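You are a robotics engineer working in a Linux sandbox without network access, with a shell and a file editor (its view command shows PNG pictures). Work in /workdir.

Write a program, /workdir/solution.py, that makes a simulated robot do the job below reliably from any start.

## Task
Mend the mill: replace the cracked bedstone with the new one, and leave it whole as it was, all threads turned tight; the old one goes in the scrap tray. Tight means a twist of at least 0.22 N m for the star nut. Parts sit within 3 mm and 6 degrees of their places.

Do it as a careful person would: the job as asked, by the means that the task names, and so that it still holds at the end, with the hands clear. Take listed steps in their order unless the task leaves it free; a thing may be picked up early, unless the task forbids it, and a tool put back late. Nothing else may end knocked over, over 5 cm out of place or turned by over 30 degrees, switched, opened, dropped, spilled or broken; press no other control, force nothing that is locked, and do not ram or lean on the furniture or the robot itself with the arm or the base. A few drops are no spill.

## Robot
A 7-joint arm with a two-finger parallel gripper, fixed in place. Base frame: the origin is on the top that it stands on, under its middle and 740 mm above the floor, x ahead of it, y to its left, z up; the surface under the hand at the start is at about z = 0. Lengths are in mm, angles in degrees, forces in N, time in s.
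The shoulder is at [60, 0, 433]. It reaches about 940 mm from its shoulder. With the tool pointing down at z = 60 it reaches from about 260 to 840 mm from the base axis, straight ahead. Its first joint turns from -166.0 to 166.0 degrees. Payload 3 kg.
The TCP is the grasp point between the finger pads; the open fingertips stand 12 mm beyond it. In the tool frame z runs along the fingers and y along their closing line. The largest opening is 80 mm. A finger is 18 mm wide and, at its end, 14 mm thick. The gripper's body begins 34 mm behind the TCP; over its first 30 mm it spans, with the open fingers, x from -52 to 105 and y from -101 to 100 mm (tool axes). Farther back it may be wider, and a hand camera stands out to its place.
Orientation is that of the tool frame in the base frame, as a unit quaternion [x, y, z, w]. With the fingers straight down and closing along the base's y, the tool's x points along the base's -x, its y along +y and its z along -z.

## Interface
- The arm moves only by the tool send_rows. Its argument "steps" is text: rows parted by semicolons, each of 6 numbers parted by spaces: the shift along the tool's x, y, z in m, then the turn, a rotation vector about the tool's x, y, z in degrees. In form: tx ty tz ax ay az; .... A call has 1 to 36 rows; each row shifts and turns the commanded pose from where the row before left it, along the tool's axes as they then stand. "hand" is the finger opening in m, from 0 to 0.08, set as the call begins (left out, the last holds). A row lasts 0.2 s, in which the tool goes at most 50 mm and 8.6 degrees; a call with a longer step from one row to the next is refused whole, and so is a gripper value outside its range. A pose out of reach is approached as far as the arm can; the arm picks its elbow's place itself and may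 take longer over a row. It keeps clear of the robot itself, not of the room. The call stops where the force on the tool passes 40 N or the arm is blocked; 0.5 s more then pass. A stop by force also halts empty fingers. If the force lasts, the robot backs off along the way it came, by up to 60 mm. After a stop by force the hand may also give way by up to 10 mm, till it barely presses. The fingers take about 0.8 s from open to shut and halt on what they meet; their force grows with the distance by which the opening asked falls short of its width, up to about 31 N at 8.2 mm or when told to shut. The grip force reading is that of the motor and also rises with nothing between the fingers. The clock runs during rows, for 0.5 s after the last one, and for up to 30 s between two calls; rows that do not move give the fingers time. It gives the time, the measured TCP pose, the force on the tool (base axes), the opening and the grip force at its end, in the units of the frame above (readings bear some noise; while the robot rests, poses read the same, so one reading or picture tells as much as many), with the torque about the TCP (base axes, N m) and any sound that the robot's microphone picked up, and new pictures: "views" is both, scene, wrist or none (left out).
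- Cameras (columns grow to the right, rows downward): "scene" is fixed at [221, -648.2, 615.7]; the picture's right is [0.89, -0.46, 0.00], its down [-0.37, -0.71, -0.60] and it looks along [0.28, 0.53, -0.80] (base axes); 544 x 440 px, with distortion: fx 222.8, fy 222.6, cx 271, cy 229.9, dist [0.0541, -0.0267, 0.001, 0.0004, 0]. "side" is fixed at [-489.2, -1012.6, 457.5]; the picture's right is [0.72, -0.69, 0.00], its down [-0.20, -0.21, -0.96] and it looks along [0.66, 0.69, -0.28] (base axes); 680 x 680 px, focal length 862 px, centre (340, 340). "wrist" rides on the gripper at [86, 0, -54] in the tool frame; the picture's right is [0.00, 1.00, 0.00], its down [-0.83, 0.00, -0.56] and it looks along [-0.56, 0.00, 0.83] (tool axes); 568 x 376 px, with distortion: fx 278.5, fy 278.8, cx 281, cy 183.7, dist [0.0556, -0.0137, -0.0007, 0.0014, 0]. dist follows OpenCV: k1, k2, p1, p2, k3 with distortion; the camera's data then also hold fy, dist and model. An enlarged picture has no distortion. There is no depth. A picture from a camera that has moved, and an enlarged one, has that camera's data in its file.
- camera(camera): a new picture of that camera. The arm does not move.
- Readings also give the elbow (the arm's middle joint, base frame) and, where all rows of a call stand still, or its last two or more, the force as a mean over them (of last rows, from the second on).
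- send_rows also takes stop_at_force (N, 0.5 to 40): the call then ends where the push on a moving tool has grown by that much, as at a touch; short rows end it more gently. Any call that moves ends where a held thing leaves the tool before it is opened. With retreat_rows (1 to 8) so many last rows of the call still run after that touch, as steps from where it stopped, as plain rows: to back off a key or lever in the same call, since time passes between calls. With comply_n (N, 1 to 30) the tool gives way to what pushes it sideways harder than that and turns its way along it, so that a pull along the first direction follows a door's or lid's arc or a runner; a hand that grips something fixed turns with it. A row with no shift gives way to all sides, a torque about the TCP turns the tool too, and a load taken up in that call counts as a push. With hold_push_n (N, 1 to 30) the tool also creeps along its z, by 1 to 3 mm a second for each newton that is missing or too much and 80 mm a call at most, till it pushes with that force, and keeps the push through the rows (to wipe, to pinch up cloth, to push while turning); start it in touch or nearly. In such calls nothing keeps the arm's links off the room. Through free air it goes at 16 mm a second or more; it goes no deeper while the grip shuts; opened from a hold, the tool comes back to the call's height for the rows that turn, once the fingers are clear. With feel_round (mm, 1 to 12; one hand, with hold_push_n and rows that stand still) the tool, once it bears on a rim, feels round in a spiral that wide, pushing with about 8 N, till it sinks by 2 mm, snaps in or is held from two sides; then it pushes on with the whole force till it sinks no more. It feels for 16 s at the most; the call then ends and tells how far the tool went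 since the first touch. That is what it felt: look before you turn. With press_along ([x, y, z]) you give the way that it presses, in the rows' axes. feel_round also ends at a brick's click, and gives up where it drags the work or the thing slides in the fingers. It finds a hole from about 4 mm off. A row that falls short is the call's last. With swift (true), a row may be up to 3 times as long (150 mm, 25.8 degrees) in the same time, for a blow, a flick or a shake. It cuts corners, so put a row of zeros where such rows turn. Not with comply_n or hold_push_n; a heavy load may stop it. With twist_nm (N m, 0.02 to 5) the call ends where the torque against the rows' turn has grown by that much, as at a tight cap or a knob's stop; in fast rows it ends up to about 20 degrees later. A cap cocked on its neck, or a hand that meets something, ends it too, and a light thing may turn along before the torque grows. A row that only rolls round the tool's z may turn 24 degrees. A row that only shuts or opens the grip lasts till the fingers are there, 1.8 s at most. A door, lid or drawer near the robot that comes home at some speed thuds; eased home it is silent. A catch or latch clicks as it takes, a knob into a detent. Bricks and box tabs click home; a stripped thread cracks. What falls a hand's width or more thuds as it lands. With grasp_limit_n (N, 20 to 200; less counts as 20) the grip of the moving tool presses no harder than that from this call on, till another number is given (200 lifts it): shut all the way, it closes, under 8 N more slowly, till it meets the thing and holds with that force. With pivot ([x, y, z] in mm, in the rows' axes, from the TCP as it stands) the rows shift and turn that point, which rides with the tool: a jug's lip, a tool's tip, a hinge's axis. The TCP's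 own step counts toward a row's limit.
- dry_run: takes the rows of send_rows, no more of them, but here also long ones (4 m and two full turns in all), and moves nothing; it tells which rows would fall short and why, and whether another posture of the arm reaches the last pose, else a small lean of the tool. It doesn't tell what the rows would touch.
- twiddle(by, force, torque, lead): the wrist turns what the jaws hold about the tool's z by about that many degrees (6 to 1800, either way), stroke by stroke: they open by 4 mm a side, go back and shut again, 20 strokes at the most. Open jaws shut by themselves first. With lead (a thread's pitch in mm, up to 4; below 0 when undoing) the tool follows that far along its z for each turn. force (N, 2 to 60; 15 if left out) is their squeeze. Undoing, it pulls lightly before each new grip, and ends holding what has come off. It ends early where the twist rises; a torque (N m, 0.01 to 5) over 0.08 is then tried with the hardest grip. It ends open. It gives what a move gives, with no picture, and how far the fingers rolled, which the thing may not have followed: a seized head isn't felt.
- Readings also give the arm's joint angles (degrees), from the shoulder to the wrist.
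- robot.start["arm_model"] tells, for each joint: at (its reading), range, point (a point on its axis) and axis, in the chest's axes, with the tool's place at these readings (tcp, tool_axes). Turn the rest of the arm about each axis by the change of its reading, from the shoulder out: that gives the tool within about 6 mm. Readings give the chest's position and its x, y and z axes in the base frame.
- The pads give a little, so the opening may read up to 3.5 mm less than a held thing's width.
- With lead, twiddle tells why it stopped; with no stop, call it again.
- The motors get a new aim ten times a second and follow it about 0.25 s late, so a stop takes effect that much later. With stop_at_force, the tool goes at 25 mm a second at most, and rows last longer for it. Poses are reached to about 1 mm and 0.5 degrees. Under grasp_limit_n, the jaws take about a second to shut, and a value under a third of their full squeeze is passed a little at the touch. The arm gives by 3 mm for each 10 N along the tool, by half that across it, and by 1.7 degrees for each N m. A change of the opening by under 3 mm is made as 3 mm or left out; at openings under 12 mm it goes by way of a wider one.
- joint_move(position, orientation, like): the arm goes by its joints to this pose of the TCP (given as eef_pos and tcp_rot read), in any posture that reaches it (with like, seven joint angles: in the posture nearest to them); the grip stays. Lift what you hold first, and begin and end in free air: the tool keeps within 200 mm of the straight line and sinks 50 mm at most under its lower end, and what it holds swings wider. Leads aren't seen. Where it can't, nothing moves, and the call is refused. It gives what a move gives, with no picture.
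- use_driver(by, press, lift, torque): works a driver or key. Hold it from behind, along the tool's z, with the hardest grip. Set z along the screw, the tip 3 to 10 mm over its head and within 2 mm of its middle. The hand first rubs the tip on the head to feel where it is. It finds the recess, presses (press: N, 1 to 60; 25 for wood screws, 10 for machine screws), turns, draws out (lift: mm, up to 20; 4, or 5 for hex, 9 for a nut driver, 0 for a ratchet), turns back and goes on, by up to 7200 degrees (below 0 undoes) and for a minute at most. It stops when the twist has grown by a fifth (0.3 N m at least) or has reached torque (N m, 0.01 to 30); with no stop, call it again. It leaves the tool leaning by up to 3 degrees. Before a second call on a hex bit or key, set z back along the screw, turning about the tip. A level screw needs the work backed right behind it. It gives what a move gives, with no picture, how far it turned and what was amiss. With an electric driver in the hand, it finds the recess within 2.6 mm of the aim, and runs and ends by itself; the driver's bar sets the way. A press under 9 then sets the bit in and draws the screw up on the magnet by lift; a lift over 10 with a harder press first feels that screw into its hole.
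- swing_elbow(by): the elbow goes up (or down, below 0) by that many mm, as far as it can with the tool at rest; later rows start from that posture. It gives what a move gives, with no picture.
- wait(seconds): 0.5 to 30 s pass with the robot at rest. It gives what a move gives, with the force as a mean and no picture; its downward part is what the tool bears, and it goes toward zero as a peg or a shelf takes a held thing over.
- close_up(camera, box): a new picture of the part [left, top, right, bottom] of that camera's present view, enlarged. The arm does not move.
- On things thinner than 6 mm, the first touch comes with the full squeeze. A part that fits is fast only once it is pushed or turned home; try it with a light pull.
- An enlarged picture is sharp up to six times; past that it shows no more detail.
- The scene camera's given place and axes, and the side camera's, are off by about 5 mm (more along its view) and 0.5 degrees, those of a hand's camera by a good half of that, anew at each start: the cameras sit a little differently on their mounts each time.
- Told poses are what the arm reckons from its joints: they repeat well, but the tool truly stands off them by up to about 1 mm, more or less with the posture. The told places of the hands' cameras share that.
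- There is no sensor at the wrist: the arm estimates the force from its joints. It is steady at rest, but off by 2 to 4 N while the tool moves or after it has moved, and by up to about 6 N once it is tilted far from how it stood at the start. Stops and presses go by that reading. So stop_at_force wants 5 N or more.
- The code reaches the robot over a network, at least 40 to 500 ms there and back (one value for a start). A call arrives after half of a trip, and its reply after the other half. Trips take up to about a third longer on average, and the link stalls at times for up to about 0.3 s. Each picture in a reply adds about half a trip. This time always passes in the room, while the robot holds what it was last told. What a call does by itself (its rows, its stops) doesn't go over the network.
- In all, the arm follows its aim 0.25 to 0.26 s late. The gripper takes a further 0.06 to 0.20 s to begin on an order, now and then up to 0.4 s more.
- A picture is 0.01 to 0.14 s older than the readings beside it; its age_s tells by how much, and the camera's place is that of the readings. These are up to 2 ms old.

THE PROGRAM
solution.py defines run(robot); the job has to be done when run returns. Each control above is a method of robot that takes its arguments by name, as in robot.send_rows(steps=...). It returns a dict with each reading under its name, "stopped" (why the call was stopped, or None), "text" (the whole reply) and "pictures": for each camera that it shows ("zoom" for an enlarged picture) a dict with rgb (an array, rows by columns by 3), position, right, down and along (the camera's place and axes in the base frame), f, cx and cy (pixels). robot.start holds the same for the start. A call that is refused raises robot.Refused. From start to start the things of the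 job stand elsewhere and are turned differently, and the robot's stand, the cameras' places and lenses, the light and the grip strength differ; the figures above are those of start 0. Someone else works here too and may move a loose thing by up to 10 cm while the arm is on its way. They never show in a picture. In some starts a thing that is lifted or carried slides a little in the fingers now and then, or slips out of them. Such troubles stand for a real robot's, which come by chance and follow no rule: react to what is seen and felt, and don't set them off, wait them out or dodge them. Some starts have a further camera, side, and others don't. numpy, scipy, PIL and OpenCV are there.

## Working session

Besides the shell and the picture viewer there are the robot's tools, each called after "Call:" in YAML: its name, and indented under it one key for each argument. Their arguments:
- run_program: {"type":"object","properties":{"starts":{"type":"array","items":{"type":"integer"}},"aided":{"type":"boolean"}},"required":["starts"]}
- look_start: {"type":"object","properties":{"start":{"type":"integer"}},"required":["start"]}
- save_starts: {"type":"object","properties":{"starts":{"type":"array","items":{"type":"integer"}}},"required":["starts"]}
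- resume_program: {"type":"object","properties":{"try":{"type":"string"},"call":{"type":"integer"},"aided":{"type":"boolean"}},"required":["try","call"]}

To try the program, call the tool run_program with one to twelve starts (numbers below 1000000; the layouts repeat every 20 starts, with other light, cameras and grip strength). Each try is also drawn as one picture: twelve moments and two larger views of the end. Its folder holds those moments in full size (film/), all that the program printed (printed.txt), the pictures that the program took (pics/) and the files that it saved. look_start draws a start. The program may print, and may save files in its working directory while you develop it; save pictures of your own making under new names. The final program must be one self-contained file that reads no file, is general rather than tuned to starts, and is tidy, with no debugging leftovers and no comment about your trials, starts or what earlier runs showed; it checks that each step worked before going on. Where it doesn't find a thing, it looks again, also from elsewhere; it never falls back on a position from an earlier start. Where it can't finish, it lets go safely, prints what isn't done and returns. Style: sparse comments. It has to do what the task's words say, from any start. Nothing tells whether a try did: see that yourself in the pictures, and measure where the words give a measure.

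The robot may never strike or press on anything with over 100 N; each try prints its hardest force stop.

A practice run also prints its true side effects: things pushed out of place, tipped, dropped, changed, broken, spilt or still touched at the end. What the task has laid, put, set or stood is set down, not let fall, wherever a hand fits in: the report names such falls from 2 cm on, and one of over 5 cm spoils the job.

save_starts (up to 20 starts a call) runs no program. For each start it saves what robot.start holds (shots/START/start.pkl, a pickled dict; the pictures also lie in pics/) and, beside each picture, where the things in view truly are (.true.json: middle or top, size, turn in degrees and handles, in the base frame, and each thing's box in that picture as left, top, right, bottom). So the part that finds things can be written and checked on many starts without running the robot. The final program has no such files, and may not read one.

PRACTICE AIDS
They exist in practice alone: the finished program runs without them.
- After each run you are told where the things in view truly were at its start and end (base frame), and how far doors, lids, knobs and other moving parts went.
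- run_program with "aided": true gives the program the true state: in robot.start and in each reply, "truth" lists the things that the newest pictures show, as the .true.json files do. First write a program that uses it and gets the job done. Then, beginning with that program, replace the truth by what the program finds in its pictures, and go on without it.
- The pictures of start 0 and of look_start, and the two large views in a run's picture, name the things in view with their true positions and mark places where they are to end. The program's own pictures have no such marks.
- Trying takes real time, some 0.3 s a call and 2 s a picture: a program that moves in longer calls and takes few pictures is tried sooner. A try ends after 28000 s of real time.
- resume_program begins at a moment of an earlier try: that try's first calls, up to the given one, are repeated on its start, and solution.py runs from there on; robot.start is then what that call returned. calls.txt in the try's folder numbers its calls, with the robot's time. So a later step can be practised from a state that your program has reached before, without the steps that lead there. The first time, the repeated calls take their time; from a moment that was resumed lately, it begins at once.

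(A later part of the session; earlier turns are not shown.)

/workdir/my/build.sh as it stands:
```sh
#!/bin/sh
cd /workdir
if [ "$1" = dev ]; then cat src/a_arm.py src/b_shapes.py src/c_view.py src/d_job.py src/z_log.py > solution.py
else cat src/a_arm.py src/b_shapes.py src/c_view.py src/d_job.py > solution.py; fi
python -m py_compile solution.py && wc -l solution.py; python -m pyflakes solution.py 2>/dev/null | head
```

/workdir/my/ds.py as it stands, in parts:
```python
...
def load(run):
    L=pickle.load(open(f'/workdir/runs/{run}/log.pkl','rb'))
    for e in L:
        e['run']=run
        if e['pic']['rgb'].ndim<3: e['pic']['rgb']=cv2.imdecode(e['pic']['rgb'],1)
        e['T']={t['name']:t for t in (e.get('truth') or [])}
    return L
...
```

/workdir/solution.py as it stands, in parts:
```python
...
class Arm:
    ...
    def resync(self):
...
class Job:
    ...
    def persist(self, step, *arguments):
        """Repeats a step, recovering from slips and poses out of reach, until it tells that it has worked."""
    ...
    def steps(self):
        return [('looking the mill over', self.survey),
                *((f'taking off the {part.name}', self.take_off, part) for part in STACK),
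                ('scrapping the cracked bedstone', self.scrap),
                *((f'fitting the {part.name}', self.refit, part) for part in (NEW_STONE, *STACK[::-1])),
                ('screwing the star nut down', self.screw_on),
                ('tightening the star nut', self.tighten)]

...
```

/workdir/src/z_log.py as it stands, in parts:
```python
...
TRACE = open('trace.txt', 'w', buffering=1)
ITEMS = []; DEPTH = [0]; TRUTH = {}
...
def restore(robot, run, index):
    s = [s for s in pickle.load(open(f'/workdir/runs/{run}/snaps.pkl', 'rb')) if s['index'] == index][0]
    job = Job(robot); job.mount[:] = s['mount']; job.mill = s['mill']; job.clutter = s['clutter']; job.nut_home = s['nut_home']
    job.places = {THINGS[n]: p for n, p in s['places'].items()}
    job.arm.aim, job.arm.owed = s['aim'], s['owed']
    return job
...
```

```bash
cd /workdir; cat src/z_log.py; ls runs/057_start413; grep -n "step\|STEP\|persist" runs/057_start413/trace.txt | head -40; cat my/ev2.sh
```

```text
import pickle, builtins, traceback, sys
TRACE = open('trace.txt', 'w', buffering=1)
ITEMS = []; DEPTH = [0]; TRUTH = {}
def say(*a): builtins.print('  ' * DEPTH[0] + ' '.join(map(str, a)), file=TRACE)
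def short(v):
    if isinstance(v, Thing): return v.name
    if isinstance(v, Hold): return f'Hold({short(v.offset)},{v.lean:.1f},{v.twist:.1f})'
    if isinstance(v, Shape): return [k for k, s in SHAPES.items() if s is v][0]
    if isinstance(v, np.ndarray): return str(np.round(v, 1).tolist()).replace(' ', '') if v.size < 8 else '..'
    if isinstance(v, (tuple, list)): return '(' + ','.join(short(x) for x in v[:7]) + ')'
    if isinstance(v, (float, np.floating)): return f'{v:.2f}'
    return str(v)[:30] if isinstance(v, (str, int, bool, np.bool_, type(None))) else '.'
def traced(cls, name):
    f = getattr(cls, name)
    def g(self, *a, **k):
        say('>', name, *map(short, a)); DEPTH[0] += 1
        try: r = f(self, *a, **k)
        except Exception as e: DEPTH[0] -= 1; say('<!', name, repr(e)); raise
        DEPTH[0] -= 1
        extra = short(self.hold) if name in ('grasp', 'update_hold') else short(self.places.get(a[0])) if name in ('confirm', 'find', 'locate') else short(self.mill) + short(self.mount) if name in ('survey', 'find_mill') else ''
        say('<', name, short(r), extra)
        return r
    setattr(cls, name, g)
for n in 'find_mill calibrate survey find confirm see_on_spindle locate see_in_hand update_hold reachable approach grasp lift_off pick set_down park scrap put_in_tray pass_tip slide_home put_on stand_up recover unscrew reach_nut screw_on tighten twist_at take_off refit let_go'.split():
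    traced(Job, n)
_move, _twiddle, _look, _fit, _search, _elbow, _run = Arm.move, Arm.twiddle, Job.look, fit, search, Arm.lift_elbow, run
def swing(arm):
    root, _, left = forearm(arm.aim)
    return round(float(np.degrees(np.arccos(min(1, abs(unit(np.cross(unit(root - SHOULDER), arm.reply['elbow'] - SHOULDER)) @ left))))))
def note(arm, what):
    r = arm.reply; snd = [l for l in r['text'].split('\n') if 'heard' in l]
    say(f"{r['clock']:.0f}s {what}", short(arm.aim), 'e', short(arm.position - arm.aim[:3]), 'F', short(np.array(r['wrist_force'])), 'Tz', r['wrist_torque'][2], 'gap', r['finger_gap'], 'sw', swing(arm), 'j3', r['joint angles'][2], (r['stopped'] or '')[:60], *snd)
def move(self, *p, **k):
    r = _move(self, *p, **k); note(self, ','.join(k) or 'move'); return r
def twiddle(self, **k):
    r = _twiddle(self, **k); note(self, 'twiddle ' + str(self.reply.get('fingers rolled'))); return r
def look(self):
    try: return _look(self)
    finally:
        r = self.arm.reply
        if 'wrist' in r.get('pictures', {}):
            p = dict(r['pictures']['wrist']); p['rgb'] = cv2.imencode('.png', np.asarray(p['rgb']))[1]
            TRUTH.clear(); TRUTH.update({t['name']: t for t in r.get('truth') or []})
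            ITEMS.append(dict(tag=sys._getframe(1).f_code.co_name, cam='wrist', pic=p, eef=r['eef_pos'], rot=r['tcp_rot'], gap=r['finger_gap'], clock=r['clock'], truth=r.get('truth'), mount=self.mount.copy(), fits=[]))
            say('PIC', len(ITEMS) - 1)
_closely = Job.look_closely
class Spy:
    def __init__(self, robot): self.robot = robot
    def __getattr__(self, n): return getattr(self.robot, n)
    def close_up(self, **k):
        self.last = self.robot.close_up(**k); return self.last
def closely(self, *a):
    robot = self.robot; self.robot = spy = Spy(robot)
    try: return _closely(self, *a)
    finally:
        self.robot = robot; p = dict(spy.last['pictures']['zoom']); p['rgb'] = cv2.imencode('.png', np.asarray(p['rgb']))[1]
        ITEMS.append({**ITEMS[-1], 'tag': 'zoom', 'pic': p, 'fits': []}); say('PIC', len(ITEMS) - 1, 'zoom')
Job.look_closely = closely
TN = dict(nut=('star nut', 5), collar=('brass collar', 10.5), crank=('mill crank', 0), hopper=('mill hopper', 44), runner=('runner stone', 11), stone=('new bedstone', 11), old=('cracked bedstone', 11), tray=('scrap tray', 0), mill=('mill hopper', 0))
def tell(what, shape, r):
    k = short(shape); t = TRUTH.get(TN[k][0]); err = ''
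    if t:
        c = placed(r[0], [37, 0, -16] if k == 'crank' else [0, 0, -TN[k][1]])
        err = f"ERR {short(c - np.array(t.get('centre') or t['top']))} yaw {wrap(r[0][3] + r[0][5] - t['yaw'], 60 if k == 'nut' else 90):.1f} true tilt {t.get('tilt')}"
    say(what, k, short(r[0]), f'support {r[1]:.2f}', err)
    ITEMS and ITEMS[-1]['fits'].append((k, r[0].copy(), r[1]))
QUIET = [0]
def fit(view, shape, *a):
    r = _fit(view, shape, *a)
    QUIET[0] or tell('FIT', shape, r); return r
def search(view, shape, *a):
    QUIET[0] = 1; r = _search(view, shape, *a); QUIET[0] = 0
    tell('SEARCH', shape, r); return r
Arm.move, Arm.twiddle, Job.look = move, twiddle, look
THINGS = {t.name: t for t in (*STACK, OLD_STONE, NEW_STONE, TRAY)}
SNAPS = []; _persist = Job.persist
def persist(self, step, *a):
    index = [s[1:] for s in self.steps()].index((step, *a))
    SNAPS.append(dict(index=index, clock=self.arm.reply['clock'], mount=self.mount.copy(), mill=self.mill, clutter=list(self.clutter), nut_home=self.nut_home,
                      places={t.name: p.copy() for t, p in self.places.items()}, aim=self.arm.aim.copy(), owed=self.arm.owed))
    pickle.dump(SNAPS, open('snaps.pkl', 'wb'))
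    return _persist(self, step, *a)
Job.persist = persist
_let_go = Job.let_go
def let_go(self):
    traceback.print_exc(file=TRACE); _let_go(self)
Job.let_go = let_go
def restore(robot, run, index):
    s = [s for s in pickle.load(open(f'/workdir/runs/{run}/snaps.pkl', 'rb')) if s['index'] == index][0]
    job = Job(robot); job.mount[:] = s['mount']; job.mill = s['mill']; job.clutter = s['clutter']; job.nut_home = s['nut_home']
    job.places = {THINGS[n]: p for n, p in s['places'].items()}
    job.arm.aim, job.arm.owed = s['aim'], s['owed']
    return job
def run(robot):
    try: _run(robot)
    except Exception: traceback.print_exc(file=TRACE); raise
    finally: pickle.dump(ITEMS, open('log.pkl', 'wb'))
calls.txt
film
film.png
log.pkl
pics
printed.txt
snaps.pkl
solution.py
trace.txt
7:    7s step [324.1,152.5,450.0,30.0,10.0] e [-0.8,0.0,0.1] F [-0.4,-0.9,0.3] Tz 0.04 gap 80.1 sw 1 j3 1.6 
12:    15s step [170.5,317.7,420.0,70.8,20.0] e [-0.2,-0.1,-0.6] F [0.1,-2.4,1.5] Tz 0.08 gap 80.1 sw 9 j3 20.6 
18:  19s step [357.1,418.5,420.0,54.6,20.0] e [-0.7,0.1,0.1] F [0.1,-2.1,0.3] Tz 0.0 gap 80.1 sw 2 j3 16.7 
21:  23s step [435.3,270.2,420.0,35.8,20.0] e [-0.3,-0.6,0.4] F [0.3,-1.3,0.0] Tz 0.12 gap 80.1 sw 0 j3 7.5 
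24:  26s step [212.0,258.6,420.0,59.6,20.0] e [-0.6,-0.1,0.2] F [1.2,-2.8,0.7] Tz 0.16 gap 80.1 sw 8 j3 14.6 
27:  29s step [323.1,144.2,420.0,28.7,20.0] e [-0.4,0.1,-0.1] F [-1.2,-1.4,1.1] Tz 0.01 gap 80.1 sw 1 j3 1.6 
31:    32s step [173.5,319.0,250.0,-14.8,0.0] e [-0.5,0.0,-0.3] F [-0.3,-1.1,1.1] Tz -0.02 gap 80.1 sw 12 j3 41.2 
34:    35s step [173.5,319.0,250.0,75.2,0.0] e [-0.3,0.0,-0.3] F [-0.2,1.1,1.2] Tz 0.16 gap 80.1 sw 6 j3 24.0 
37:    37s step [173.5,319.0,250.0,165.2,0.0] e [-0.3,-0.1,-0.5] F [-0.4,0.1,0.0] Tz 0.15 gap 80.1 sw 2 j3 8.1 
59:        58s step [171.4,323.8,225.0,45.1,0.0] e [0.2,0.1,-1.0] F [0.9,0.3,1.2] Tz 0.08 gap 80.1 sw 5 j3 29.6 
64:      60s step,hand [171.4,323.8,225.0,104.3,0.0] e [0.1,0.5,-1.2] F [0.2,-1.0,0.0] Tz 0.05 gap 59.8 sw 3 j3 21.1 
65:      62s step,hand [171.4,323.8,225.0,104.3,0.0] e [0.0,-0.3,0.4] F [0.5,-0.4,0.4] Tz 0.09 gap 59.8 sw 4 j3 21.1 
66:      62s step,hand [171.4,323.8,200.0,104.3,0.0] e [0.1,-0.6,0.8] F [0.5,-0.9,1.3] Tz 0.08 gap 59.8 sw 1 j3 22.0 
68:      66s step,stop_at_force [171.4,323.8,169.5,104.3,0.0] e [-0.7,-0.7,0.9] F [0.6,-0.2,1.9] Tz 0.13 gap 59.8 sw 2 j3 19.3 
113:    156s step,stop_at_force [171.4,323.8,189.5,224.3,0.0] e [-0.3,-0.8,1.6] F [-0.2,-0.6,0.7] Tz 0.03 gap 35.3 sw 1 j3 41.4 
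116:      158s step [171.4,323.8,205.0,224.3,0.0] e [-0.3,-1.0,1.5] F [0.2,-0.9,-0.4] Tz 0.0 gap 35.3 sw 4 j3 41.0 
123:      166s step [383.9,140.4,225.0,0.1,0.0] e [-0.9,-1.6,1.0] F [-0.4,0.4,0.4] Tz 0.09 gap 35.3 sw 8 j3 47.5 
124:      168s step [383.9,140.4,105.0,0.1,0.0] e [-1.7,-2.2,1.2] F [-0.9,-0.7,0.3] Tz 0.14 gap 35.3 sw 12 j3 10.2 
125:      169s step [383.9,140.4,105.0,0.1,0.0] e [-0.1,0.7,-0.4] F [-0.4,-0.9,0.3] Tz 0.1 gap 35.3 sw 12 j3 11.0 
135:      176s step,stop_at_force [385.5,141.1,21.7,0.1,-0.5] e [-0.0,0.4,0.0] F [0.1,-0.8,3.1] Tz 0.13 gap 35.3 sw 4 j3 -20.4 stopped in row 6: the force on the tool changed by as much a
137:      179s step [385.5,141.1,61.7,0.1,-0.5] e [-0.1,-0.1,0.0] F [-0.7,-0.4,0.4] Tz -0.1 gap 59.5 sw 6 j3 -7.2 
151:        185s step [171.4,323.8,225.0,45.1,0.0] e [-0.6,0.1,-0.5] F [0.6,-0.7,0.8] Tz 0.01 gap 59.5 sw 15 j3 64.2 
160:      187s step,hand [171.4,323.8,225.0,45.1,0.0] e [-0.3,0.0,-0.6] F [0.6,-0.6,0.9] Tz 0.01 gap 53.5 sw 15 j3 64.2 
163:      192s step,stop_at_force [171.4,323.8,161.5,45.1,0.0] e [0.3,0.7,-1.0] F [0.0,-0.9,1.8] Tz 0.08 gap 53.5 sw 26 j3 117.2 
170:      196s step [171.4,323.8,204.5,45.1,0.0] e [0.1,-0.1,-0.3] F [1.1,-0.4,-0.5] Tz -0.03 gap 28.7 sw 23 j3 88.5 
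177:      198s step [247.5,292.6,224.4,62.0,0.2] e [0.0,0.0,0.0] F [0.2,-0.3,0.3] Tz 0.1 gap 0.0 sw 18 j3 72.2 stopped in row 5: the held thing left the tool; the commande
183:  201s step [247.5,292.6,224.4,62.0,0.2] e [-0.1,0.1,-0.2] F [0.0,0.5,0.6] Tz 0.12 gap 52.8 sw 18 j3 72.6 
186:      202s step [247.1,291.9,260.0,57.3,20.0] e [-0.0,0.2,0.3] F [0.3,-1.3,0.1] Tz 0.07 gap 52.8 sw 21 j3 76.1 
190:      207s step [247.1,291.9,260.0,147.3,20.0] e [-0.1,0.6,0.3] F [0.6,-0.5,1.6] Tz 0.13 gap 52.8 sw 22 j3 61.1 
194:      211s step [383.5,324.3,340.0,90.1,20.0] e [0.1,0.0,0.1] F [0.8,-1.8,0.4] Tz 0.07 gap 52.8 sw 9 j3 89.3 
198:      214s step [272.2,212.1,340.0,90.0,20.0] e [-0.7,-0.4,-0.3] F [2.2,-1.8,1.7] Tz 0.06 gap 52.8 sw 32 j3 50.8 
202:      219s step [81.4,299.2,340.0,130.9,20.0] e [-0.7,-0.2,-0.2] F [1.4,-2.0,1.9] Tz 0.16 gap 52.8 sw 17 j3 31.3 
206:      224s step [326.5,522.1,340.0,108.0,20.0] e [0.2,0.1,-0.2] F [1.7,-2.5,0.7] Tz 0.05 gap 52.8 sw 10 j3 25.0 
210:      227s step [560.2,360.0,340.0,80.7,20.0] e [-0.4,-1.1,0.2] F [0.7,-1.5,1.4] Tz -0.1 gap 52.8 sw 6 j3 13.1 
214:      231s step [405.3,91.0,340.0,59.8,20.0] e [-1.6,-0.7,0.0] F [1.5,-1.3,0.4] Tz -0.1 gap 52.8 sw 1 j3 4.7 
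227:        236s step [171.4,323.8,225.0,45.1,0.0] e [-0.9,0.3,0.4] F [1.0,-0.3,1.1] Tz 0.13 gap 52.8 sw 6 j3 34.6 
236:      239s step,hand [171.4,323.8,225.0,44.4,0.0] e [-0.5,0.4,0.3] F [0.4,-0.6,1.3] Tz 0.15 gap 45.8 sw 6 j3 34.4 
239:      243s step,stop_at_force [171.4,323.8,148.0,44.4,0.0] e [-0.4,0.5,-0.5] F [0.0,0.0,1.6] Tz 0.15 gap 45.8 sw 7 j3 18.8 
251:  249s step [171.5,324.0,225.0,44.4,-0.0] e [0.0,-0.3,0.4] F [-0.4,0.4,0.1] Tz -0.03 gap 46.5 sw 7 j3 38.8 
254:      250s step [171.4,323.8,225.0,45.1,0.0] e [0.2,0.0,0.2] F [-0.1,0.0,0.2] Tz -0.06 gap 46.5 sw 7 j3 38.8 
#!/bin/sh
for r in "$@"; do echo "== $r j3 min/max at mill strokes: $(sed -n '/> unscrew/,/< unscrew/p;/> screw_on/,$p' $r/trace.txt | grep -o 'j3 [-0-9.]*' | cut -c4- | sort -n | sed -n '1p;$p' | tr '\n' ' ')"; grep -E "passe[d]? |tool pa|^<!|< (screw_on|tighten) False" $r/trace.txt | sed -E 's/^ *//; s/ e \[[^]]*\]//' | cut -c1-120; done
```

```bash
cd /workdir; python - <<'E'
import pickle
for s in pickle.load(open('runs/057_start413/snaps.pkl','rb')): print(s['index'], s['clock'], s['places'].get('collar'))
E
head -3 runs/057_start413/calls.txt; grep -n "> refit collar" runs/057_start413/trace.txt
```

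```text
0 0.0 None
1 37.9 [171.36396416 323.75318776 161.5         45.13514222   0.
   0.        ]
2 181.1 [171.36396416 323.75318776 161.5         45.13514222   0.
   0.        ]
3 232.1 [230.39515429 211.07142639  14.5         62.00555918   0.
   0.        ]
4 285.0 [230.39515429 211.07142639  14.5         62.00555918   0.
   0.        ]
5 317.6 [230.39515429 211.07142639  14.5         62.00555918   0.
   0.        ]
6 350.4 [230.39515429 211.07142639  14.5         62.00555918   0.
   0.        ]
7 384.8 [230.39515429 211.07142639  14.5         62.00555918   0.
   0.        ]
8 428.6 [230.39515429 211.07142639  14.5         62.00555918   0.
   0.        ]
9 469.6 [230.39515429 211.07142639  14.5         62.00555918   0.
   0.        ]
10 508.8 [230.39515429 211.07142639  14.5         62.00555918   0.
   0.        ]
11 551.4 [230.39515429 211.07142639  14.5         62.00555918   0.
   0.        ]
1 0.8 s send_rows
2 5.3 s send_rows
3 5.5 s dry_run
737:> refit collar
```

```bash
cd /workdir; awk '$2>548 && $2<556' runs/057_start413/calls.txt; sed -n 177,222p runs/057_start413/trace.txt | cut -c1-170; sed -n 737,775p runs/057_start413/trace.txt | cut -c1-170
```

```text
333 548.1 s send_rows
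334 549.5 s send_rows
335 550.5 s send_rows
336 551.4 s send_rows
337 552.9 s dry_run
338 555.2 s send_rows
      198s step [247.5,292.6,224.4,62.0,0.2] e [0.0,0.0,0.0] F [0.2,-0.3,0.3] Tz 0.1 gap 0.0 sw 18 j3 72.2 stopped in row 5: the held thing left the tool; the commande
    <! set_down Slipped('the collar slips out of the fingers')
  <! park Slipped('the collar slips out of the fingers')
<! take_off Slipped('the collar slips out of the fingers')
> recover
  200s pause,hand [247.5,292.6,224.4,62.0,0.2] e [-0.1,0.1,-0.2] F [0.0,0.4,0.7] Tz 0.12 gap 52.8 sw 18 j3 72.6 
  201s step [247.5,292.6,224.4,62.0,0.2] e [-0.1,0.1,-0.2] F [0.0,0.5,0.6] Tz 0.12 gap 52.8 sw 18 j3 72.6 
  > locate collar
    > find collar
      202s step [247.1,291.9,260.0,57.3,20.0] e [-0.0,0.2,0.3] F [0.3,-1.3,0.1] Tz 0.07 gap 52.8 sw 21 j3 76.1 
      203s views [247.1,291.9,260.0,57.3,20.0] e [-0.1,0.2,0.2] F [0.2,-1.4,0.0] Tz 0.07 gap 52.8 sw 21 j3 76.1 
      PIC 14
      SEARCH collar [235.7,205.4,14.5,62.0,0.0,0.0] support 0.54 
      207s step [247.1,291.9,260.0,147.3,20.0] e [-0.1,0.6,0.3] F [0.6,-0.5,1.6] Tz 0.13 gap 52.8 sw 22 j3 61.1 
      208s views [247.1,291.9,260.0,147.3,20.0] e [-0.1,0.4,0.2] F [0.6,-0.5,1.6] Tz 0.14 gap 52.8 sw 22 j3 61.1 
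      PIC 15
      SEARCH collar [225.2,209.9,14.5,62.0,0.0,0.0] support 0.52 
      211s step [383.5,324.3,340.0,90.1,20.0] e [0.1,0.0,0.1] F [0.8,-1.8,0.4] Tz 0.07 gap 52.8 sw 9 j3 89.3 
      212s views [383.5,324.3,340.0,90.1,20.0] e [0.0,-0.1,-0.1] F [1.0,-1.7,0.9] Tz 0.05 gap 52.8 sw 9 j3 89.1 
      PIC 16
      SEARCH collar [228.5,210.7,14.5,62.0,0.0,0.0] support 0.56 
      214s step [272.2,212.1,340.0,90.0,20.0] e [-0.7,-0.4,-0.3] F [2.2,-1.8,1.7] Tz 0.06 gap 52.8 sw 32 j3 50.8 
      216s views [272.2,212.1,340.0,90.0,20.0] e [-0.2,0.4,-0.2] F [2.0,-1.7,1.7] Tz 0.03 gap 52.8 sw 8 j3 15.6 
      PIC 17
      SEARCH collar [227.0,208.9,14.5,62.0,0.0,0.0] support 0.56 
      219s step [81.4,299.2,340.0,130.9,20.0] e [-0.7,-0.2,-0.2] F [1.4,-2.0,1.9] Tz 0.16 gap 52.8 sw 17 j3 31.3 
      220s views [81.4,299.2,340.0,130.9,20.0] e [-0.3,-0.3,-0.3] F [1.4,-2.0,1.9] Tz 0.16 gap 52.8 sw 16 j3 31.2 
      PIC 18
      SEARCH collar [142.0,195.0,14.5,62.0,0.0,0.0] support 0.34 
      224s step [326.5,522.1,340.0,108.0,20.0] e [0.2,0.1,-0.2] F [1.7,-2.5,0.7] Tz 0.05 gap 52.8 sw 10 j3 25.0 
      224s views [326.5,522.1,340.0,108.0,20.0] e [0.0,-0.1,-0.4] F [1.3,-1.8,1.2] Tz 0.02 gap 52.8 sw 10 j3 25.0 
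      PIC 19
      SEARCH collar [635.9,828.4,14.5,62.0,0.0,0.0] support 0.27 
      227s step [560.2,360.0,340.0,80.7,20.0] e [-0.4,-1.1,0.2] F [0.7,-1.5,1.4] Tz -0.1 gap 52.8 sw 6 j3 13.1 
      228s views [560.2,360.0,340.0,80.7,20.0] e [-0.8,-0.6,0.2] F [0.6,-1.7,1.8] Tz -0.13 gap 52.8 sw 6 j3 13.1 
      PIC 20
      SEARCH collar [755.8,711.6,14.5,62.0,0.0,0.0] support 0.26 
      231s step [405.3,91.0,340.0,59.8,20.0] e [-1.6,-0.7,0.0] F [1.5,-1.3,0.4] Tz -0.1 gap 52.8 sw 1 j3 4.7 
      232s views [405.3,91.0,340.0,59.8,20.0] e [-0.9,0.1,-0.2] F [1.4,-1.2,-0.2] Tz -0.09 gap 52.8 sw 1 j3 4.8 
      PIC 21
      SEARCH collar [230.4,211.1,14.5,62.0,0.0,0.0] support 0.73 
    < find None [230.4,211.1,14.5,62.0,0.0,0.0]
  < locate None [230.4,211.1,14.5,62.0,0.0,0.0]
< recover None 
> take_off collar
< take_off True 
> refit collar
  > pick collar
    > approach collar
      > reachable ([230.4,211.1,14.5,-14.9,22.0],[230.4,211.1,14.5,90.1,12.0],[230.4,211.1,14.5,165.1,-20.0],[230.4,211.1,14.5,0.1,12.0],[230.4,211.1,14.5,180.1,-12.0],[2
      < reachable [230.4,211.1,14.5,-14.9,22.0] 
      555s step,hand [248.4,233.4,225.0,-14.9,22.0] e [0.3,0.2,0.8] F [-1.0,0.7,-0.4] Tz 0.1 gap 53.5 sw 3 j3 15.8 
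      556s step,hand [230.4,211.1,225.0,-14.9,22.0] e [0.4,-0.6,0.7] F [0.3,0.4,0.1] Tz -0.04 gap 53.5 sw 4 j3 15.3 
      564s stop_at_force [230.4,211.1,55.5,-14.9,22.0] e [1.0,-0.8,0.8] F [-0.2,0.2,1.1] Tz 0.02 gap 53.5 sw 4 j3 23.3 
      565s step,stop_at_force [230.4,211.1,49.5,-14.9,22.0] e [1.2,-0.7,0.3] F [-0.3,-1.4,1.4] Tz 0.12 gap 53.5 sw 4 j3 23.7 
      566s views [230.4,211.1,49.5,-14.9,22.0] e [1.2,-0.7,0.3] F [-0.3,-1.5,1.4] Tz 0.12 gap 53.5 sw 4 j3 23.7 
      PIC 53
      > confirm collar .
        FIT collar [238.1,203.6,14.5,62.0,0.0,0.0] support 0.48 
      < confirm False [230.4,211.1,14.5,62.0,0.0,0.0]
    < approach False 
    567s move [230.4,211.1,109.5,-14.9,22.0] e [1.0,-0.6,0.4] F [-0.5,-0.3,-0.1] Tz -0.02 gap 53.5 sw 0 j3 19.8 
    > locate collar
      > find collar
        571s step [248.4,233.4,260.0,51.1,20.0] e [0.7,0.2,0.7] F [0.8,-1.4,0.6] Tz 0.14 gap 53.5 sw 5 j3 19.4 
        572s views [248.4,233.4,260.0,51.1,20.0] e [0.8,0.2,0.6] F [0.9,-1.5,0.5] Tz 0.14 gap 53.5 sw 5 j3 19.4 
        PIC 54
        SEARCH collar [234.2,207.1,14.5,62.0,0.0,0.0] support 0.51 
        575s step [248.4,233.4,260.0,141.1,20.0] e [0.6,-0.0,0.5] F [1.4,-0.7,2.5] Tz 0.12 gap 53.5 sw 8 j3 18.3 
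        576s views [248.4,233.4,260.0,141.1,20.0] e [0.7,0.1,0.6] F [1.5,-0.7,2.5] Tz 0.12 gap 53.5 sw 8 j3 18.4 
        PIC 55
        SEARCH collar [231.2,207.7,14.5,62.0,0.0,0.0] support 0.61 
        579s step [383.5,324.3,340.0,90.1,20.0] e [-0.1,0.4,0.7] F [0.9,-1.7,1.3] Tz -0.07 gap 53.5 sw 0 j3 17.8 
        580s views [383.5,324.3,340.0,90.1,20.0] e [-0.1,0.3,0.9] F [1.4,-1.5,1.5] Tz -0.08 gap 53.5 sw 0 j3 17.8 
        PIC 56
        SEARCH collar [227.3,209.5,14.5,62.0,0.0,0.0] support 0.61 
        582s step [272.2,212.1,340.0,90.0,20.0] e [0.4,0.1,0.4] F [1.4,-1.4,2.4] Tz 0.15 gap 53.5 sw 8 j3 16.5 
        583s views [272.2,212.1,340.0,90.0,20.0] e [0.6,0.3,0.8] F [1.5,-1.2,1.9] Tz 0.12 gap 53.5 sw 8 j3 16.6 
        PIC 57
        SEARCH collar [227.8,208.0,14.5,62.0,0.0,0.0] support 0.55 
        586s step [81.4,299.2,340.0,130.9,20.0] e [-0.8,-0.4,0.4] F [2.3,0.3,1.6] Tz 0.0 gap 53.5 sw 17 j3 32.1 
        587s views [81.4,299.2,340.0,130.9,20.0] e [-0.4,-0.0,0.2] F [2.7,-0.8,1.3] Tz -0.05 gap 53.5 sw 17 j3 31.9 
        PIC 58
        SEARCH collar [230.7,207.0,14.5,62.0,0.0,0.0] support 0.53 
        590s step [326.5,522.1,340.0,108.0,20.0] e [-0.2,0.2,-0.1] F [0.3,-1.7,1.3] Tz 0.07 gap 53.5 sw 10 j3 26.0 
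```

```bash
cd /workdir; cat > my/exp7.py <<'E'

def run(robot):
    job = restore(robot, '057_start413', 11); job.arm.resync()
    try:
        for _, *step in job.steps()[11:]:
            job.persist(*step)
        print('step done')
    except Exception as e: traceback.print_exc(file=TRACE); print('FAILED', e)
    finally:
        pickle.dump(ITEMS, open('log.pkl', 'wb'))
E
my/build.sh dev; cat my/exp7.py >> solution.py
```

```text
1492 solution.py
```

Call:
resume_program:
  try: "057_start413"
  call: 336

```text
start 413: the program ran to its end; ended at 840 s after 155 calls; force stops 0; side effects: none; picture: runs/058_start413/film.png
truly, at the start (base frame, mm): new bedstone middle [401.0, 296.0, 9.0], turned -160.0 degrees; mill hopper middle [171.0, 324.0, 92.0], turned 45.0 degrees; mill crank middle [197.0, 350.0, 132.0], turned 45.0 degrees; brass collar middle [171.0, 324.0, 150.0], turned 45.0 degrees; star nut middle [171.0, 324.0, 164.0], turned 45.0 degrees; scrap tray top [313.0, 467.0, 4.0], turned -108.0 degrees
truly, at the end (base frame, mm): new bedstone middle [172.0, 324.0, 64.0], turned -135.0 degrees; runner stone middle [171.0, 324.0, 82.0], turned 45.0 degrees; mill hopper middle [171.0, 324.0, 92.0], turned 41.0 degrees; mill crank middle [197.0, 349.0, 132.0], turned 45.0 degrees; brass collar middle [171.0, 323.0, 150.0], turned -30.0 degrees; star nut middle [171.0, 324.0, 164.0], turned 23.0 degrees; cracked bedstone middle [318.0, 466.0, 13.0], turned 102.0 degrees; scrap tray top [313.0, 467.0, 4.0], turned -108.0 degrees; scrap tray middle [313.0, 467.0, 13.0], turned -108.0 degrees; leaflet middle [50.0, 610.0, 133.0], turned 37.0 degrees; peg board middle [-83.0, 169.0, 27.0], turned 45.0 degrees
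step done
```

```bash
cd /workdir; sed -n '1,/< stand_up/p' runs/058_start413/trace.txt | grep -E "^ *[<>]|SEARCH|FIT|stopped" | cut -c1-150 | head -70; my/ev2.sh runs/058_start413; grep -E "^[<>]" runs/058_start413/trace.txt
```

```text
> refit collar
  > pick collar
    > approach collar
      > reachable ([230.4,211.1,14.5,-14.9,22.0],[230.4,211.1,14.5,90.1,12.0],[230.4,211.1,14.5,165.1,-20.0],[230.4,211.1,14.5,0.1,12.0],[230.4,211.1,
      < reachable [230.4,211.1,14.5,-14.9,22.0] 
      > confirm collar .
        FIT collar [237.6,203.8,14.5,62.0,0.0,0.0] support 0.51 
      < confirm True [237.6,203.8,14.5,62.0,0.0,0.0]
    < approach True 
    > grasp collar
      > see_in_hand 3
        FIT collar [237.0,204.0,14.3,-14.9,-13.0,76.9] support 0.34 
      < see_in_hand None 
    < grasp None Hold([1.7,-0.0,1.0],22.0,76.9)
    > lift_off
    < lift_off None 
  < pick None 
  > put_on
    > reachable ([172.4,325.4,161.8,58.3,22.0],[173.0,322.8,161.8,-31.7,22.0],[173.2,324.2,161.8,13.3,22.0],[170.9,325.6,161.8,103.3,22.0],[169.7,324.
    < reachable [172.4,325.4,161.8,58.3,22.0] 
    > update_hold
      > see_in_hand 15
        FIT collar [162.4,309.2,201.1,58.3,10.8,76.9] support 0.57 
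      < see_in_hand [15.2,12.6,11.2,76.9] 
    < update_hold None Hold([15.2,0.0,12.6],11.2,76.9)
    > pass_tip [180.5,338.5,187.4,58.3,11.2]
    < pass_tip True 
    > slide_home [180.5,338.5,170.9,58.3,11.2]
    < slide_home True 
  < put_on None 
  > locate collar
    > see_on_spindle collar
      FIT collar [171.3,324.0,159.0,135.1,0.0,0.0] support 0.25 
      FIT collar [171.3,324.0,160.6,135.1,0.0,0.0] support 0.37 
    < see_on_spindle None 
    > find collar
      SEARCH collar [197.7,441.4,14.5,135.1,0.0,0.0] support 0.80 
      SEARCH collar [200.8,448.7,15.0,428.8,90.0,0.0] support 0.76 
      SEARCH collar [197.6,442.3,14.5,135.1,0.0,0.0] support 0.83 
      SEARCH collar [194.1,429.7,15.0,255.5,90.0,0.0] support 0.68 
    < find None [197.6,442.3,14.5,135.1,0.0,0.0]
  < locate None [197.6,442.3,14.5,135.1,0.0,0.0]
< refit False 
> refit collar
  > pick collar
    > approach collar
      > reachable ([197.6,442.3,14.5,45.1,22.0],[197.6,442.3,14.5,45.1,12.0],[197.6,442.3,14.5,225.1,-12.0],[197.6,442.3,14.5,-59.9,-12.0],[197.6,442.
      < reachable [197.6,442.3,14.5,45.1,22.0] 
      > confirm collar .
        FIT collar [198.1,440.7,14.5,135.1,0.0,0.0] support 0.91 
      < confirm True [198.1,440.7,14.5,135.1,0.0,0.0]
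    < approach True 
    > grasp collar
      > see_in_hand 3
        FIT collar [198.2,439.0,15.4,45.1,0.3,90.0] support 0.84 
      < see_in_hand [0.9,-0.1,21.7,90.0] 
    < grasp None Hold([-0.2,0.0,0.3],22.0,90.0)
    > lift_off
    < lift_off None 
  < pick None 
  > put_on
    > reachable ([171.3,323.7,161.9,45.1,22.0],[171.3,323.8,161.9,-44.9,22.0],[171.3,323.8,161.9,0.1,22.0],[171.4,323.7,161.9,90.1,22.0],[171.4,323.7,
    < reachable [171.3,323.7,161.9,45.1,22.0] 
    > update_hold
      > see_in_hand 15
        FIT collar [171.7,322.6,208.0,45.1,0.2,90.0] support 0.72 
      < see_in_hand [0.6,0.1,21.8,90.0] 
    < update_hold None Hold([-0.2,0.0,0.3],22.0,90.0)
    > pass_tip [171.3,323.7,178.4,45.1,22.0]
    < pass_tip True 
== runs/058_start413 j3 min/max at mill strokes: 14.7 61.6 
> refit collar
< refit False 
> refit collar
< refit True 
> refit star nut
< refit True 
> screw_on
< screw_on True 
> tighten
< tighten True 
```

View /workdir/runs/058_start413/film.png

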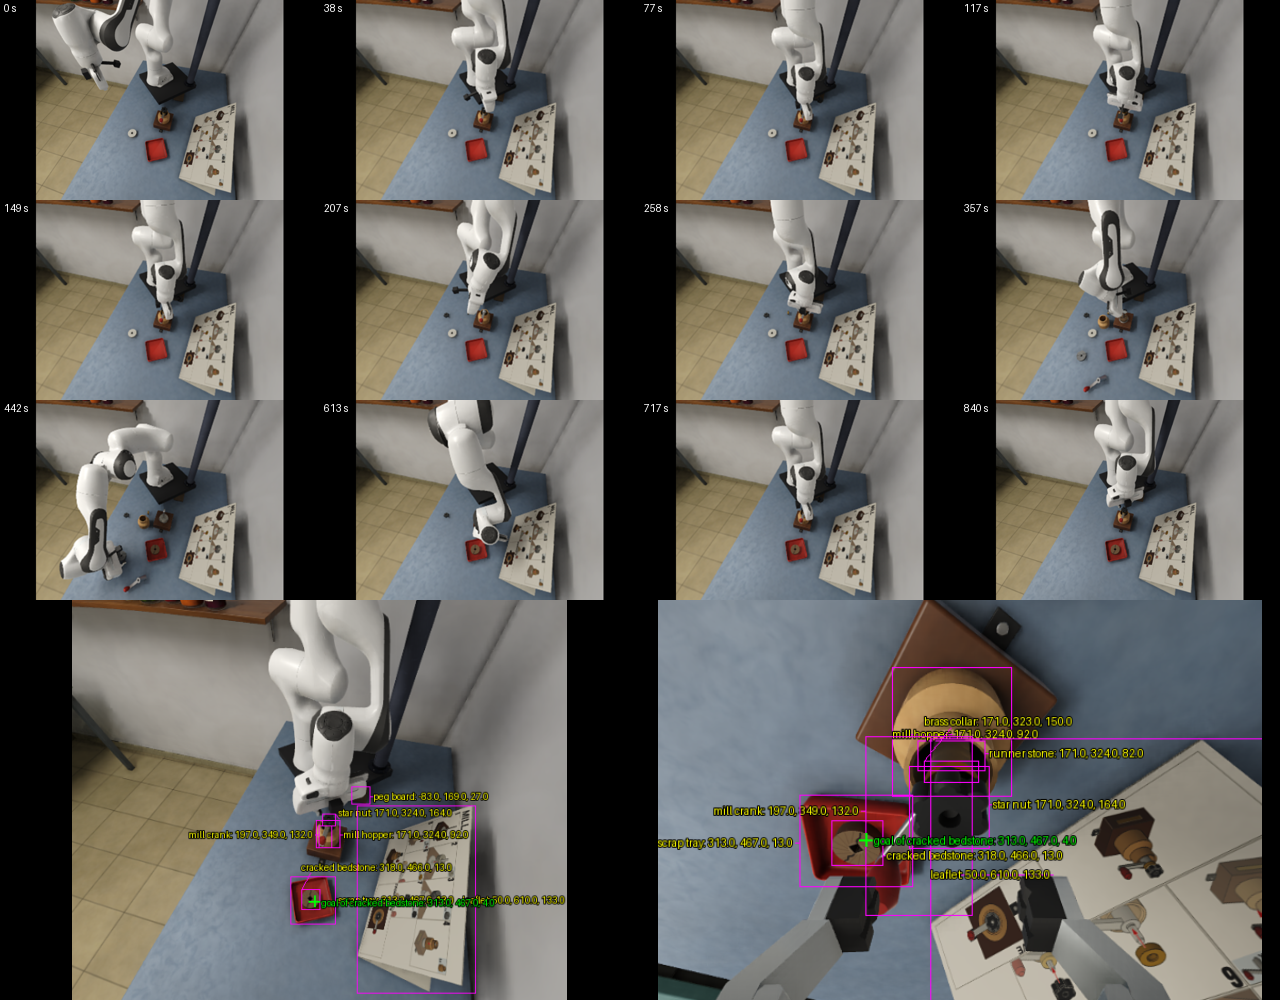

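```bash
cd /workdir; sed -i 's/^    try:$/    try:\n        job.find(COLLAR)/' my/exp7.py; cat my/exp7.py; my/build.sh dev; cat my/exp7.py >> solution.py
```

```text
def run(robot):
    job = restore(robot, '057_start413', 11); job.arm.resync()
    try:
        job.find(COLLAR)
        for _, *step in job.steps()[11:]:
            job.persist(*step)
        print('step done')
    except Exception as e: traceback.print_exc(file=TRACE); print('FAILED', e)
    finally:
        pickle.dump(ITEMS, open('log.pkl', 'wb'))
1492 solution.py
```

Call:
resume_program:
  try: "057_start413"
  call: 336

```text
start 413: the program ran to its end; ended at 743 s after 118 calls; force stops 0; side effects: none; picture: runs/059_start413/film.png
truly, at the start (base frame, mm): new bedstone middle [401.0, 296.0, 9.0], turned -160.0 degrees; mill hopper middle [171.0, 324.0, 92.0], turned 45.0 degrees; mill crank middle [197.0, 350.0, 132.0], turned 45.0 degrees; brass collar middle [171.0, 324.0, 150.0], turned 45.0 degrees; star nut middle [171.0, 324.0, 164.0], turned 45.0 degrees; scrap tray top [313.0, 467.0, 4.0], turned -108.0 degrees
truly, at the end (base frame, mm): mill hopper middle [171.0, 324.0, 92.0], turned 42.0 degrees; mill crank middle [197.0, 350.0, 131.0], turned 45.0 degrees; brass collar middle [235.0, 206.0, 15.0], turned 59.0 degrees; star nut middle [385.0, 142.0, 10.0], turned 60.0 degrees; cracked bedstone middle [318.0, 466.0, 13.0], turned 102.0 degrees; scrap tray top [313.0, 467.0, 4.0], turned -108.0 degrees; scrap tray middle [313.0, 467.0, 13.0], turned -108.0 degrees
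FAILED a step fails again and again
```

```bash
cd /workdir; cut -c1-190 runs/059_start413/trace.txt | head -90
```

```text
> find collar
  553s step [248.4,233.4,260.0,51.1,20.0] e [0.4,-0.3,0.3] F [0.1,-0.9,1.2] Tz -0.03 gap 46.5 sw 4 j3 18.1 
  554s views [248.4,233.4,260.0,51.1,20.0] e [0.3,-0.0,0.2] F [0.2,-0.9,1.3] Tz -0.04 gap 46.5 sw 4 j3 18.2 
  PIC 0
  SEARCH collar [235.7,206.8,14.5,62.0,0.0,0.0] support 0.49 
  SEARCH collar [226.4,211.5,15.0,148.6,90.0,0.0] support 0.72 
  PIC 1 zoom
  SEARCH collar [231.1,210.1,14.5,148.6,0.0,0.0] support 0.42 
  SEARCH collar [226.4,211.8,15.0,149.1,90.0,0.0] support 0.83 
< find None [226.4,211.8,15.0,149.1,90.0,0.0]
> refit collar
  > pick collar
    > approach collar
      > reachable ([235.6,206.3,15.0,239.1,-2.0])
      < reachable [235.6,206.3,15.0,239.1,-2.0] 
      562s step,hand [254.4,228.5,225.0,239.1,-2.0] e [0.2,-0.4,-0.6] F [0.0,-0.6,2.0] Tz 0.02 gap 53.5 sw 18 j3 -55.7 
      563s step,hand [235.6,206.3,225.0,239.1,-2.0] e [0.7,-0.3,-0.6] F [0.5,1.1,1.0] Tz 0.09 gap 53.5 sw 29 j3 -65.1 
      564s stop_at_force [235.6,206.3,56.0,239.1,-2.0] e [0.6,-0.5,168.6] F [1.3,1.2,0.7] Tz 0.01 gap 53.5 sw 36 j3 -65.0 
      565s step,stop_at_force [235.6,206.3,50.0,239.1,-2.0] e [0.6,-0.5,174.6] F [1.3,1.2,0.6] Tz 0.01 gap 53.5 sw 37 j3 -65.0 
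    < approach False 
    566s move [235.6,206.3,110.0,239.1,-2.0] e [0.9,-0.3,174.9] F [-0.4,-0.6,0.0] Tz 0.04 gap 53.5 sw 47 j3 -53.7 
    569s move [235.6,206.3,110.0,239.1,-2.0] e [0.2,0.2,119.6] F [0.5,-1.4,2.6] Tz 0.18 gap 53.5 sw 36 j3 -64.9 
    571s move [235.6,206.3,110.0,239.1,-2.0] e [0.2,0.1,119.2] F [0.4,-1.0,2.2] Tz 0.24 gap 53.5 sw 35 j3 -64.9 
  <! pick OutOfReach('the arm does not reach where it has to go')
<! refit OutOfReach('the arm does not reach where it has to go')
574s step [235.8,206.4,380.0,239.4,-2.0] e [0.2,-0.8,0.7] F [0.1,-0.2,0.6] Tz 0.06 gap 53.5 sw 40 j3 -40.7 
> refit collar
  > pick collar
    > approach collar
      > reachable ([235.6,206.3,15.0,239.1,-2.0])
      < reachable [235.6,206.3,15.0,239.1,-2.0] 
      584s step,hand [254.4,228.5,225.0,239.1,-2.0] e [-0.4,0.7,0.4] F [0.9,-0.4,1.1] Tz -0.04 gap 53.5 sw 9 j3 -33.4 
      586s step,hand [235.6,206.3,225.0,239.1,-2.0] e [0.5,2.5,0.0] F [0.7,-0.1,0.8] Tz 0.11 gap 53.5 sw 28 j3 -63.8 
      588s step,hand [235.6,206.3,225.0,239.1,-2.0] e [0.7,0.3,-0.3] F [-0.1,0.1,1.5] Tz 0.09 gap 53.5 sw 29 j3 -65.0 
      588s stop_at_force [235.6,206.3,56.0,239.1,-2.0] e [0.7,0.5,168.7] F [-0.1,0.1,1.4] Tz 0.09 gap 53.5 sw 36 j3 -65.0 
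      590s step,stop_at_force [235.6,206.3,50.0,239.1,-2.0] e [0.7,0.5,174.7] F [-0.1,0.1,1.5] Tz 0.1 gap 53.5 sw 37 j3 -65.0 
    < approach False 
    591s move [235.6,206.3,110.0,239.1,-2.0] e [0.8,0.5,175.4] F [-0.3,-0.3,0.8] Tz 0.1 gap 53.5 sw 47 j3 -53.9 
    593s move [235.6,206.3,110.0,239.1,-2.0] e [0.0,-0.2,120.8] F [0.6,-0.6,2.4] Tz 0.0 gap 53.5 sw 36 j3 -64.8 
    595s move [235.6,206.3,110.0,239.1,-2.0] e [0.0,-0.3,120.8] F [0.7,-0.6,2.4] Tz 0.01 gap 53.5 sw 36 j3 -64.8 
  <! pick OutOfReach('the arm does not reach where it has to go')
<! refit OutOfReach('the arm does not reach where it has to go')
598s step [235.6,206.0,380.0,239.1,-2.1] e [0.0,0.2,0.1] F [0.0,-0.4,0.9] Tz 0.05 gap 53.5 sw 40 j3 -40.9 
> refit collar
  > pick collar
    > approach collar
      > reachable ([235.6,206.3,15.0,239.1,-2.0])
      < reachable [235.6,206.3,15.0,239.1,-2.0] 
      609s step,hand [254.4,228.5,225.0,239.1,-2.0] e [-0.1,0.7,-0.6] F [0.0,0.1,2.1] Tz -0.04 gap 53.5 sw 9 j3 -33.3 
      610s step,hand [235.6,206.3,225.0,239.1,-2.0] e [0.5,1.8,-0.8] F [0.8,0.5,0.6] Tz -0.05 gap 53.5 sw 29 j3 -64.8 
      612s step,hand [235.6,206.3,225.0,239.1,-2.0] e [-0.4,-0.0,-0.1] F [0.6,0.8,0.5] Tz 0.07 gap 53.5 sw 29 j3 -64.7 
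      613s stop_at_force [235.6,206.3,56.0,239.1,-2.0] e [-0.3,0.1,169.0] F [0.6,0.9,0.5] Tz 0.07 gap 53.5 sw 36 j3 -64.7 
      614s step,stop_at_force [235.6,206.3,50.0,239.1,-2.0] e [-0.3,0.1,175.0] F [0.6,0.8,0.5] Tz 0.07 gap 53.5 sw 37 j3 -64.7 
    < approach False 
    615s move [235.6,206.3,110.0,239.1,-2.0] e [0.3,0.1,174.5] F [0.5,-0.4,0.1] Tz -0.07 gap 53.5 sw 47 j3 -53.9 
    618s move [235.6,206.3,110.0,239.1,-2.0] e [0.9,0.1,119.4] F [-0.3,-0.4,1.6] Tz 0.03 gap 53.5 sw 35 j3 -64.8 
    619s move [235.6,206.3,110.0,239.1,-2.0] e [0.8,0.1,119.5] F [-0.3,-0.3,1.7] Tz 0.02 gap 53.5 sw 35 j3 -64.8 
  <! pick OutOfReach('the arm does not reach where it has to go')
<! refit OutOfReach('the arm does not reach where it has to go')
623s step [236.4,206.4,380.0,239.3,-2.2] e [-0.2,-0.8,0.3] F [0.4,0.5,1.1] Tz -0.03 gap 53.5 sw 39 j3 -40.9 
> refit collar
  > pick collar
    > approach collar
      > reachable ([235.6,206.3,15.0,239.1,-2.0])
      < reachable [235.6,206.3,15.0,239.1,-2.0] 
      633s step,hand [254.4,228.5,225.0,239.1,-2.0] e [1.1,-0.6,0.4] F [0.9,0.2,1.1] Tz 0.07 gap 53.5 sw 9 j3 -33.3 
      634s step,hand [235.6,206.3,225.0,239.1,-2.0] e [0.7,-0.7,0.0] F [0.8,0.4,1.4] Tz 0.15 gap 53.5 sw 29 j3 -64.8 
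      635s stop_at_force [235.6,206.3,56.0,239.1,-2.0] e [1.0,-0.5,169.3] F [0.8,0.5,1.4] Tz 0.14 gap 53.5 sw 36 j3 -64.7 
      636s step,stop_at_force [235.6,206.3,50.0,239.1,-2.0] e [1.0,-0.6,175.3] F [0.8,0.5,1.3] Tz 0.14 gap 53.5 sw 37 j3 -64.7 
    < approach False 
    638s move [235.6,206.3,110.0,239.1,-2.0] e [1.0,-0.1,175.7] F [0.6,-0.4,0.0] Tz 0.05 gap 53.5 sw 47 j3 -53.7 
    640s move [235.6,206.3,110.0,239.1,-2.0] e [1.3,0.1,120.5] F [0.5,-0.7,1.3] Tz 0.19 gap 53.5 sw 36 j3 -64.7 
    642s move [235.6,206.3,110.0,239.1,-2.0] e [1.0,-0.1,120.3] F [0.4,-0.3,1.2] Tz 0.13 gap 53.5 sw 36 j3 -65.1 
  <! pick OutOfReach('the arm does not reach where it has to go')
<! refit OutOfReach('the arm does not reach where it has to go')
645s step [236.6,206.2,380.0,239.2,-2.1] e [-0.9,-0.3,-0.2] F [0.5,0.2,0.4] Tz 0.09 gap 53.5 sw 39 j3 -40.7 
> refit collar
  > pick collar
    > approach collar
      > reachable ([235.6,206.3,15.0,239.1,-2.0])
      < reachable [235.6,206.3,15.0,239.1,-2.0] 
      655s step,hand [254.4,228.5,225.0,239.1,-2.0] e [0.3,0.1,-0.7] F [0.6,0.0,1.8] Tz 0.13 gap 53.5 sw 9 j3 -33.7 
      656s step,hand [235.6,206.3,225.0,239.1,-2.0] e [0.4,0.9,-0.9] F [0.1,0.3,1.2] Tz 0.08 gap 53.5 sw 29 j3 -64.8 
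      657s stop_at_force [235.6,206.3,56.0,239.1,-2.0] e [0.7,1.0,168.3] F [0.0,0.2,1.2] Tz 0.09 gap 53.5 sw 35 j3 -64.7 
      659s step,stop_at_force [235.6,206.3,50.0,239.1,-2.0] e [0.8,1.5,172.8] F [-0.3,-0.4,1.1] Tz 0.02 gap 53.5 sw 35 j3 -65.1 
    < approach False 
    660s move [235.6,206.3,110.0,239.1,-2.0] e [0.8,0.9,172.6] F [-0.3,-0.7,0.8] Tz -0.06 gap 53.5 sw 46 j3 -54.0 
    662s move [235.6,206.3,110.0,239.1,-2.0] e [0.6,0.8,121.2] F [0.1,-0.8,2.0] Tz 0.06 gap 53.5 sw 36 j3 -64.5 
    664s move [235.6,206.3,110.0,239.1,-2.0] e [0.7,0.3,119.8] F [0.2,0.0,2.2] Tz 0.17 gap 53.5 sw 35 j3 -64.8 
  <! pick OutOfReach('the arm does not reach where it has to go')
```

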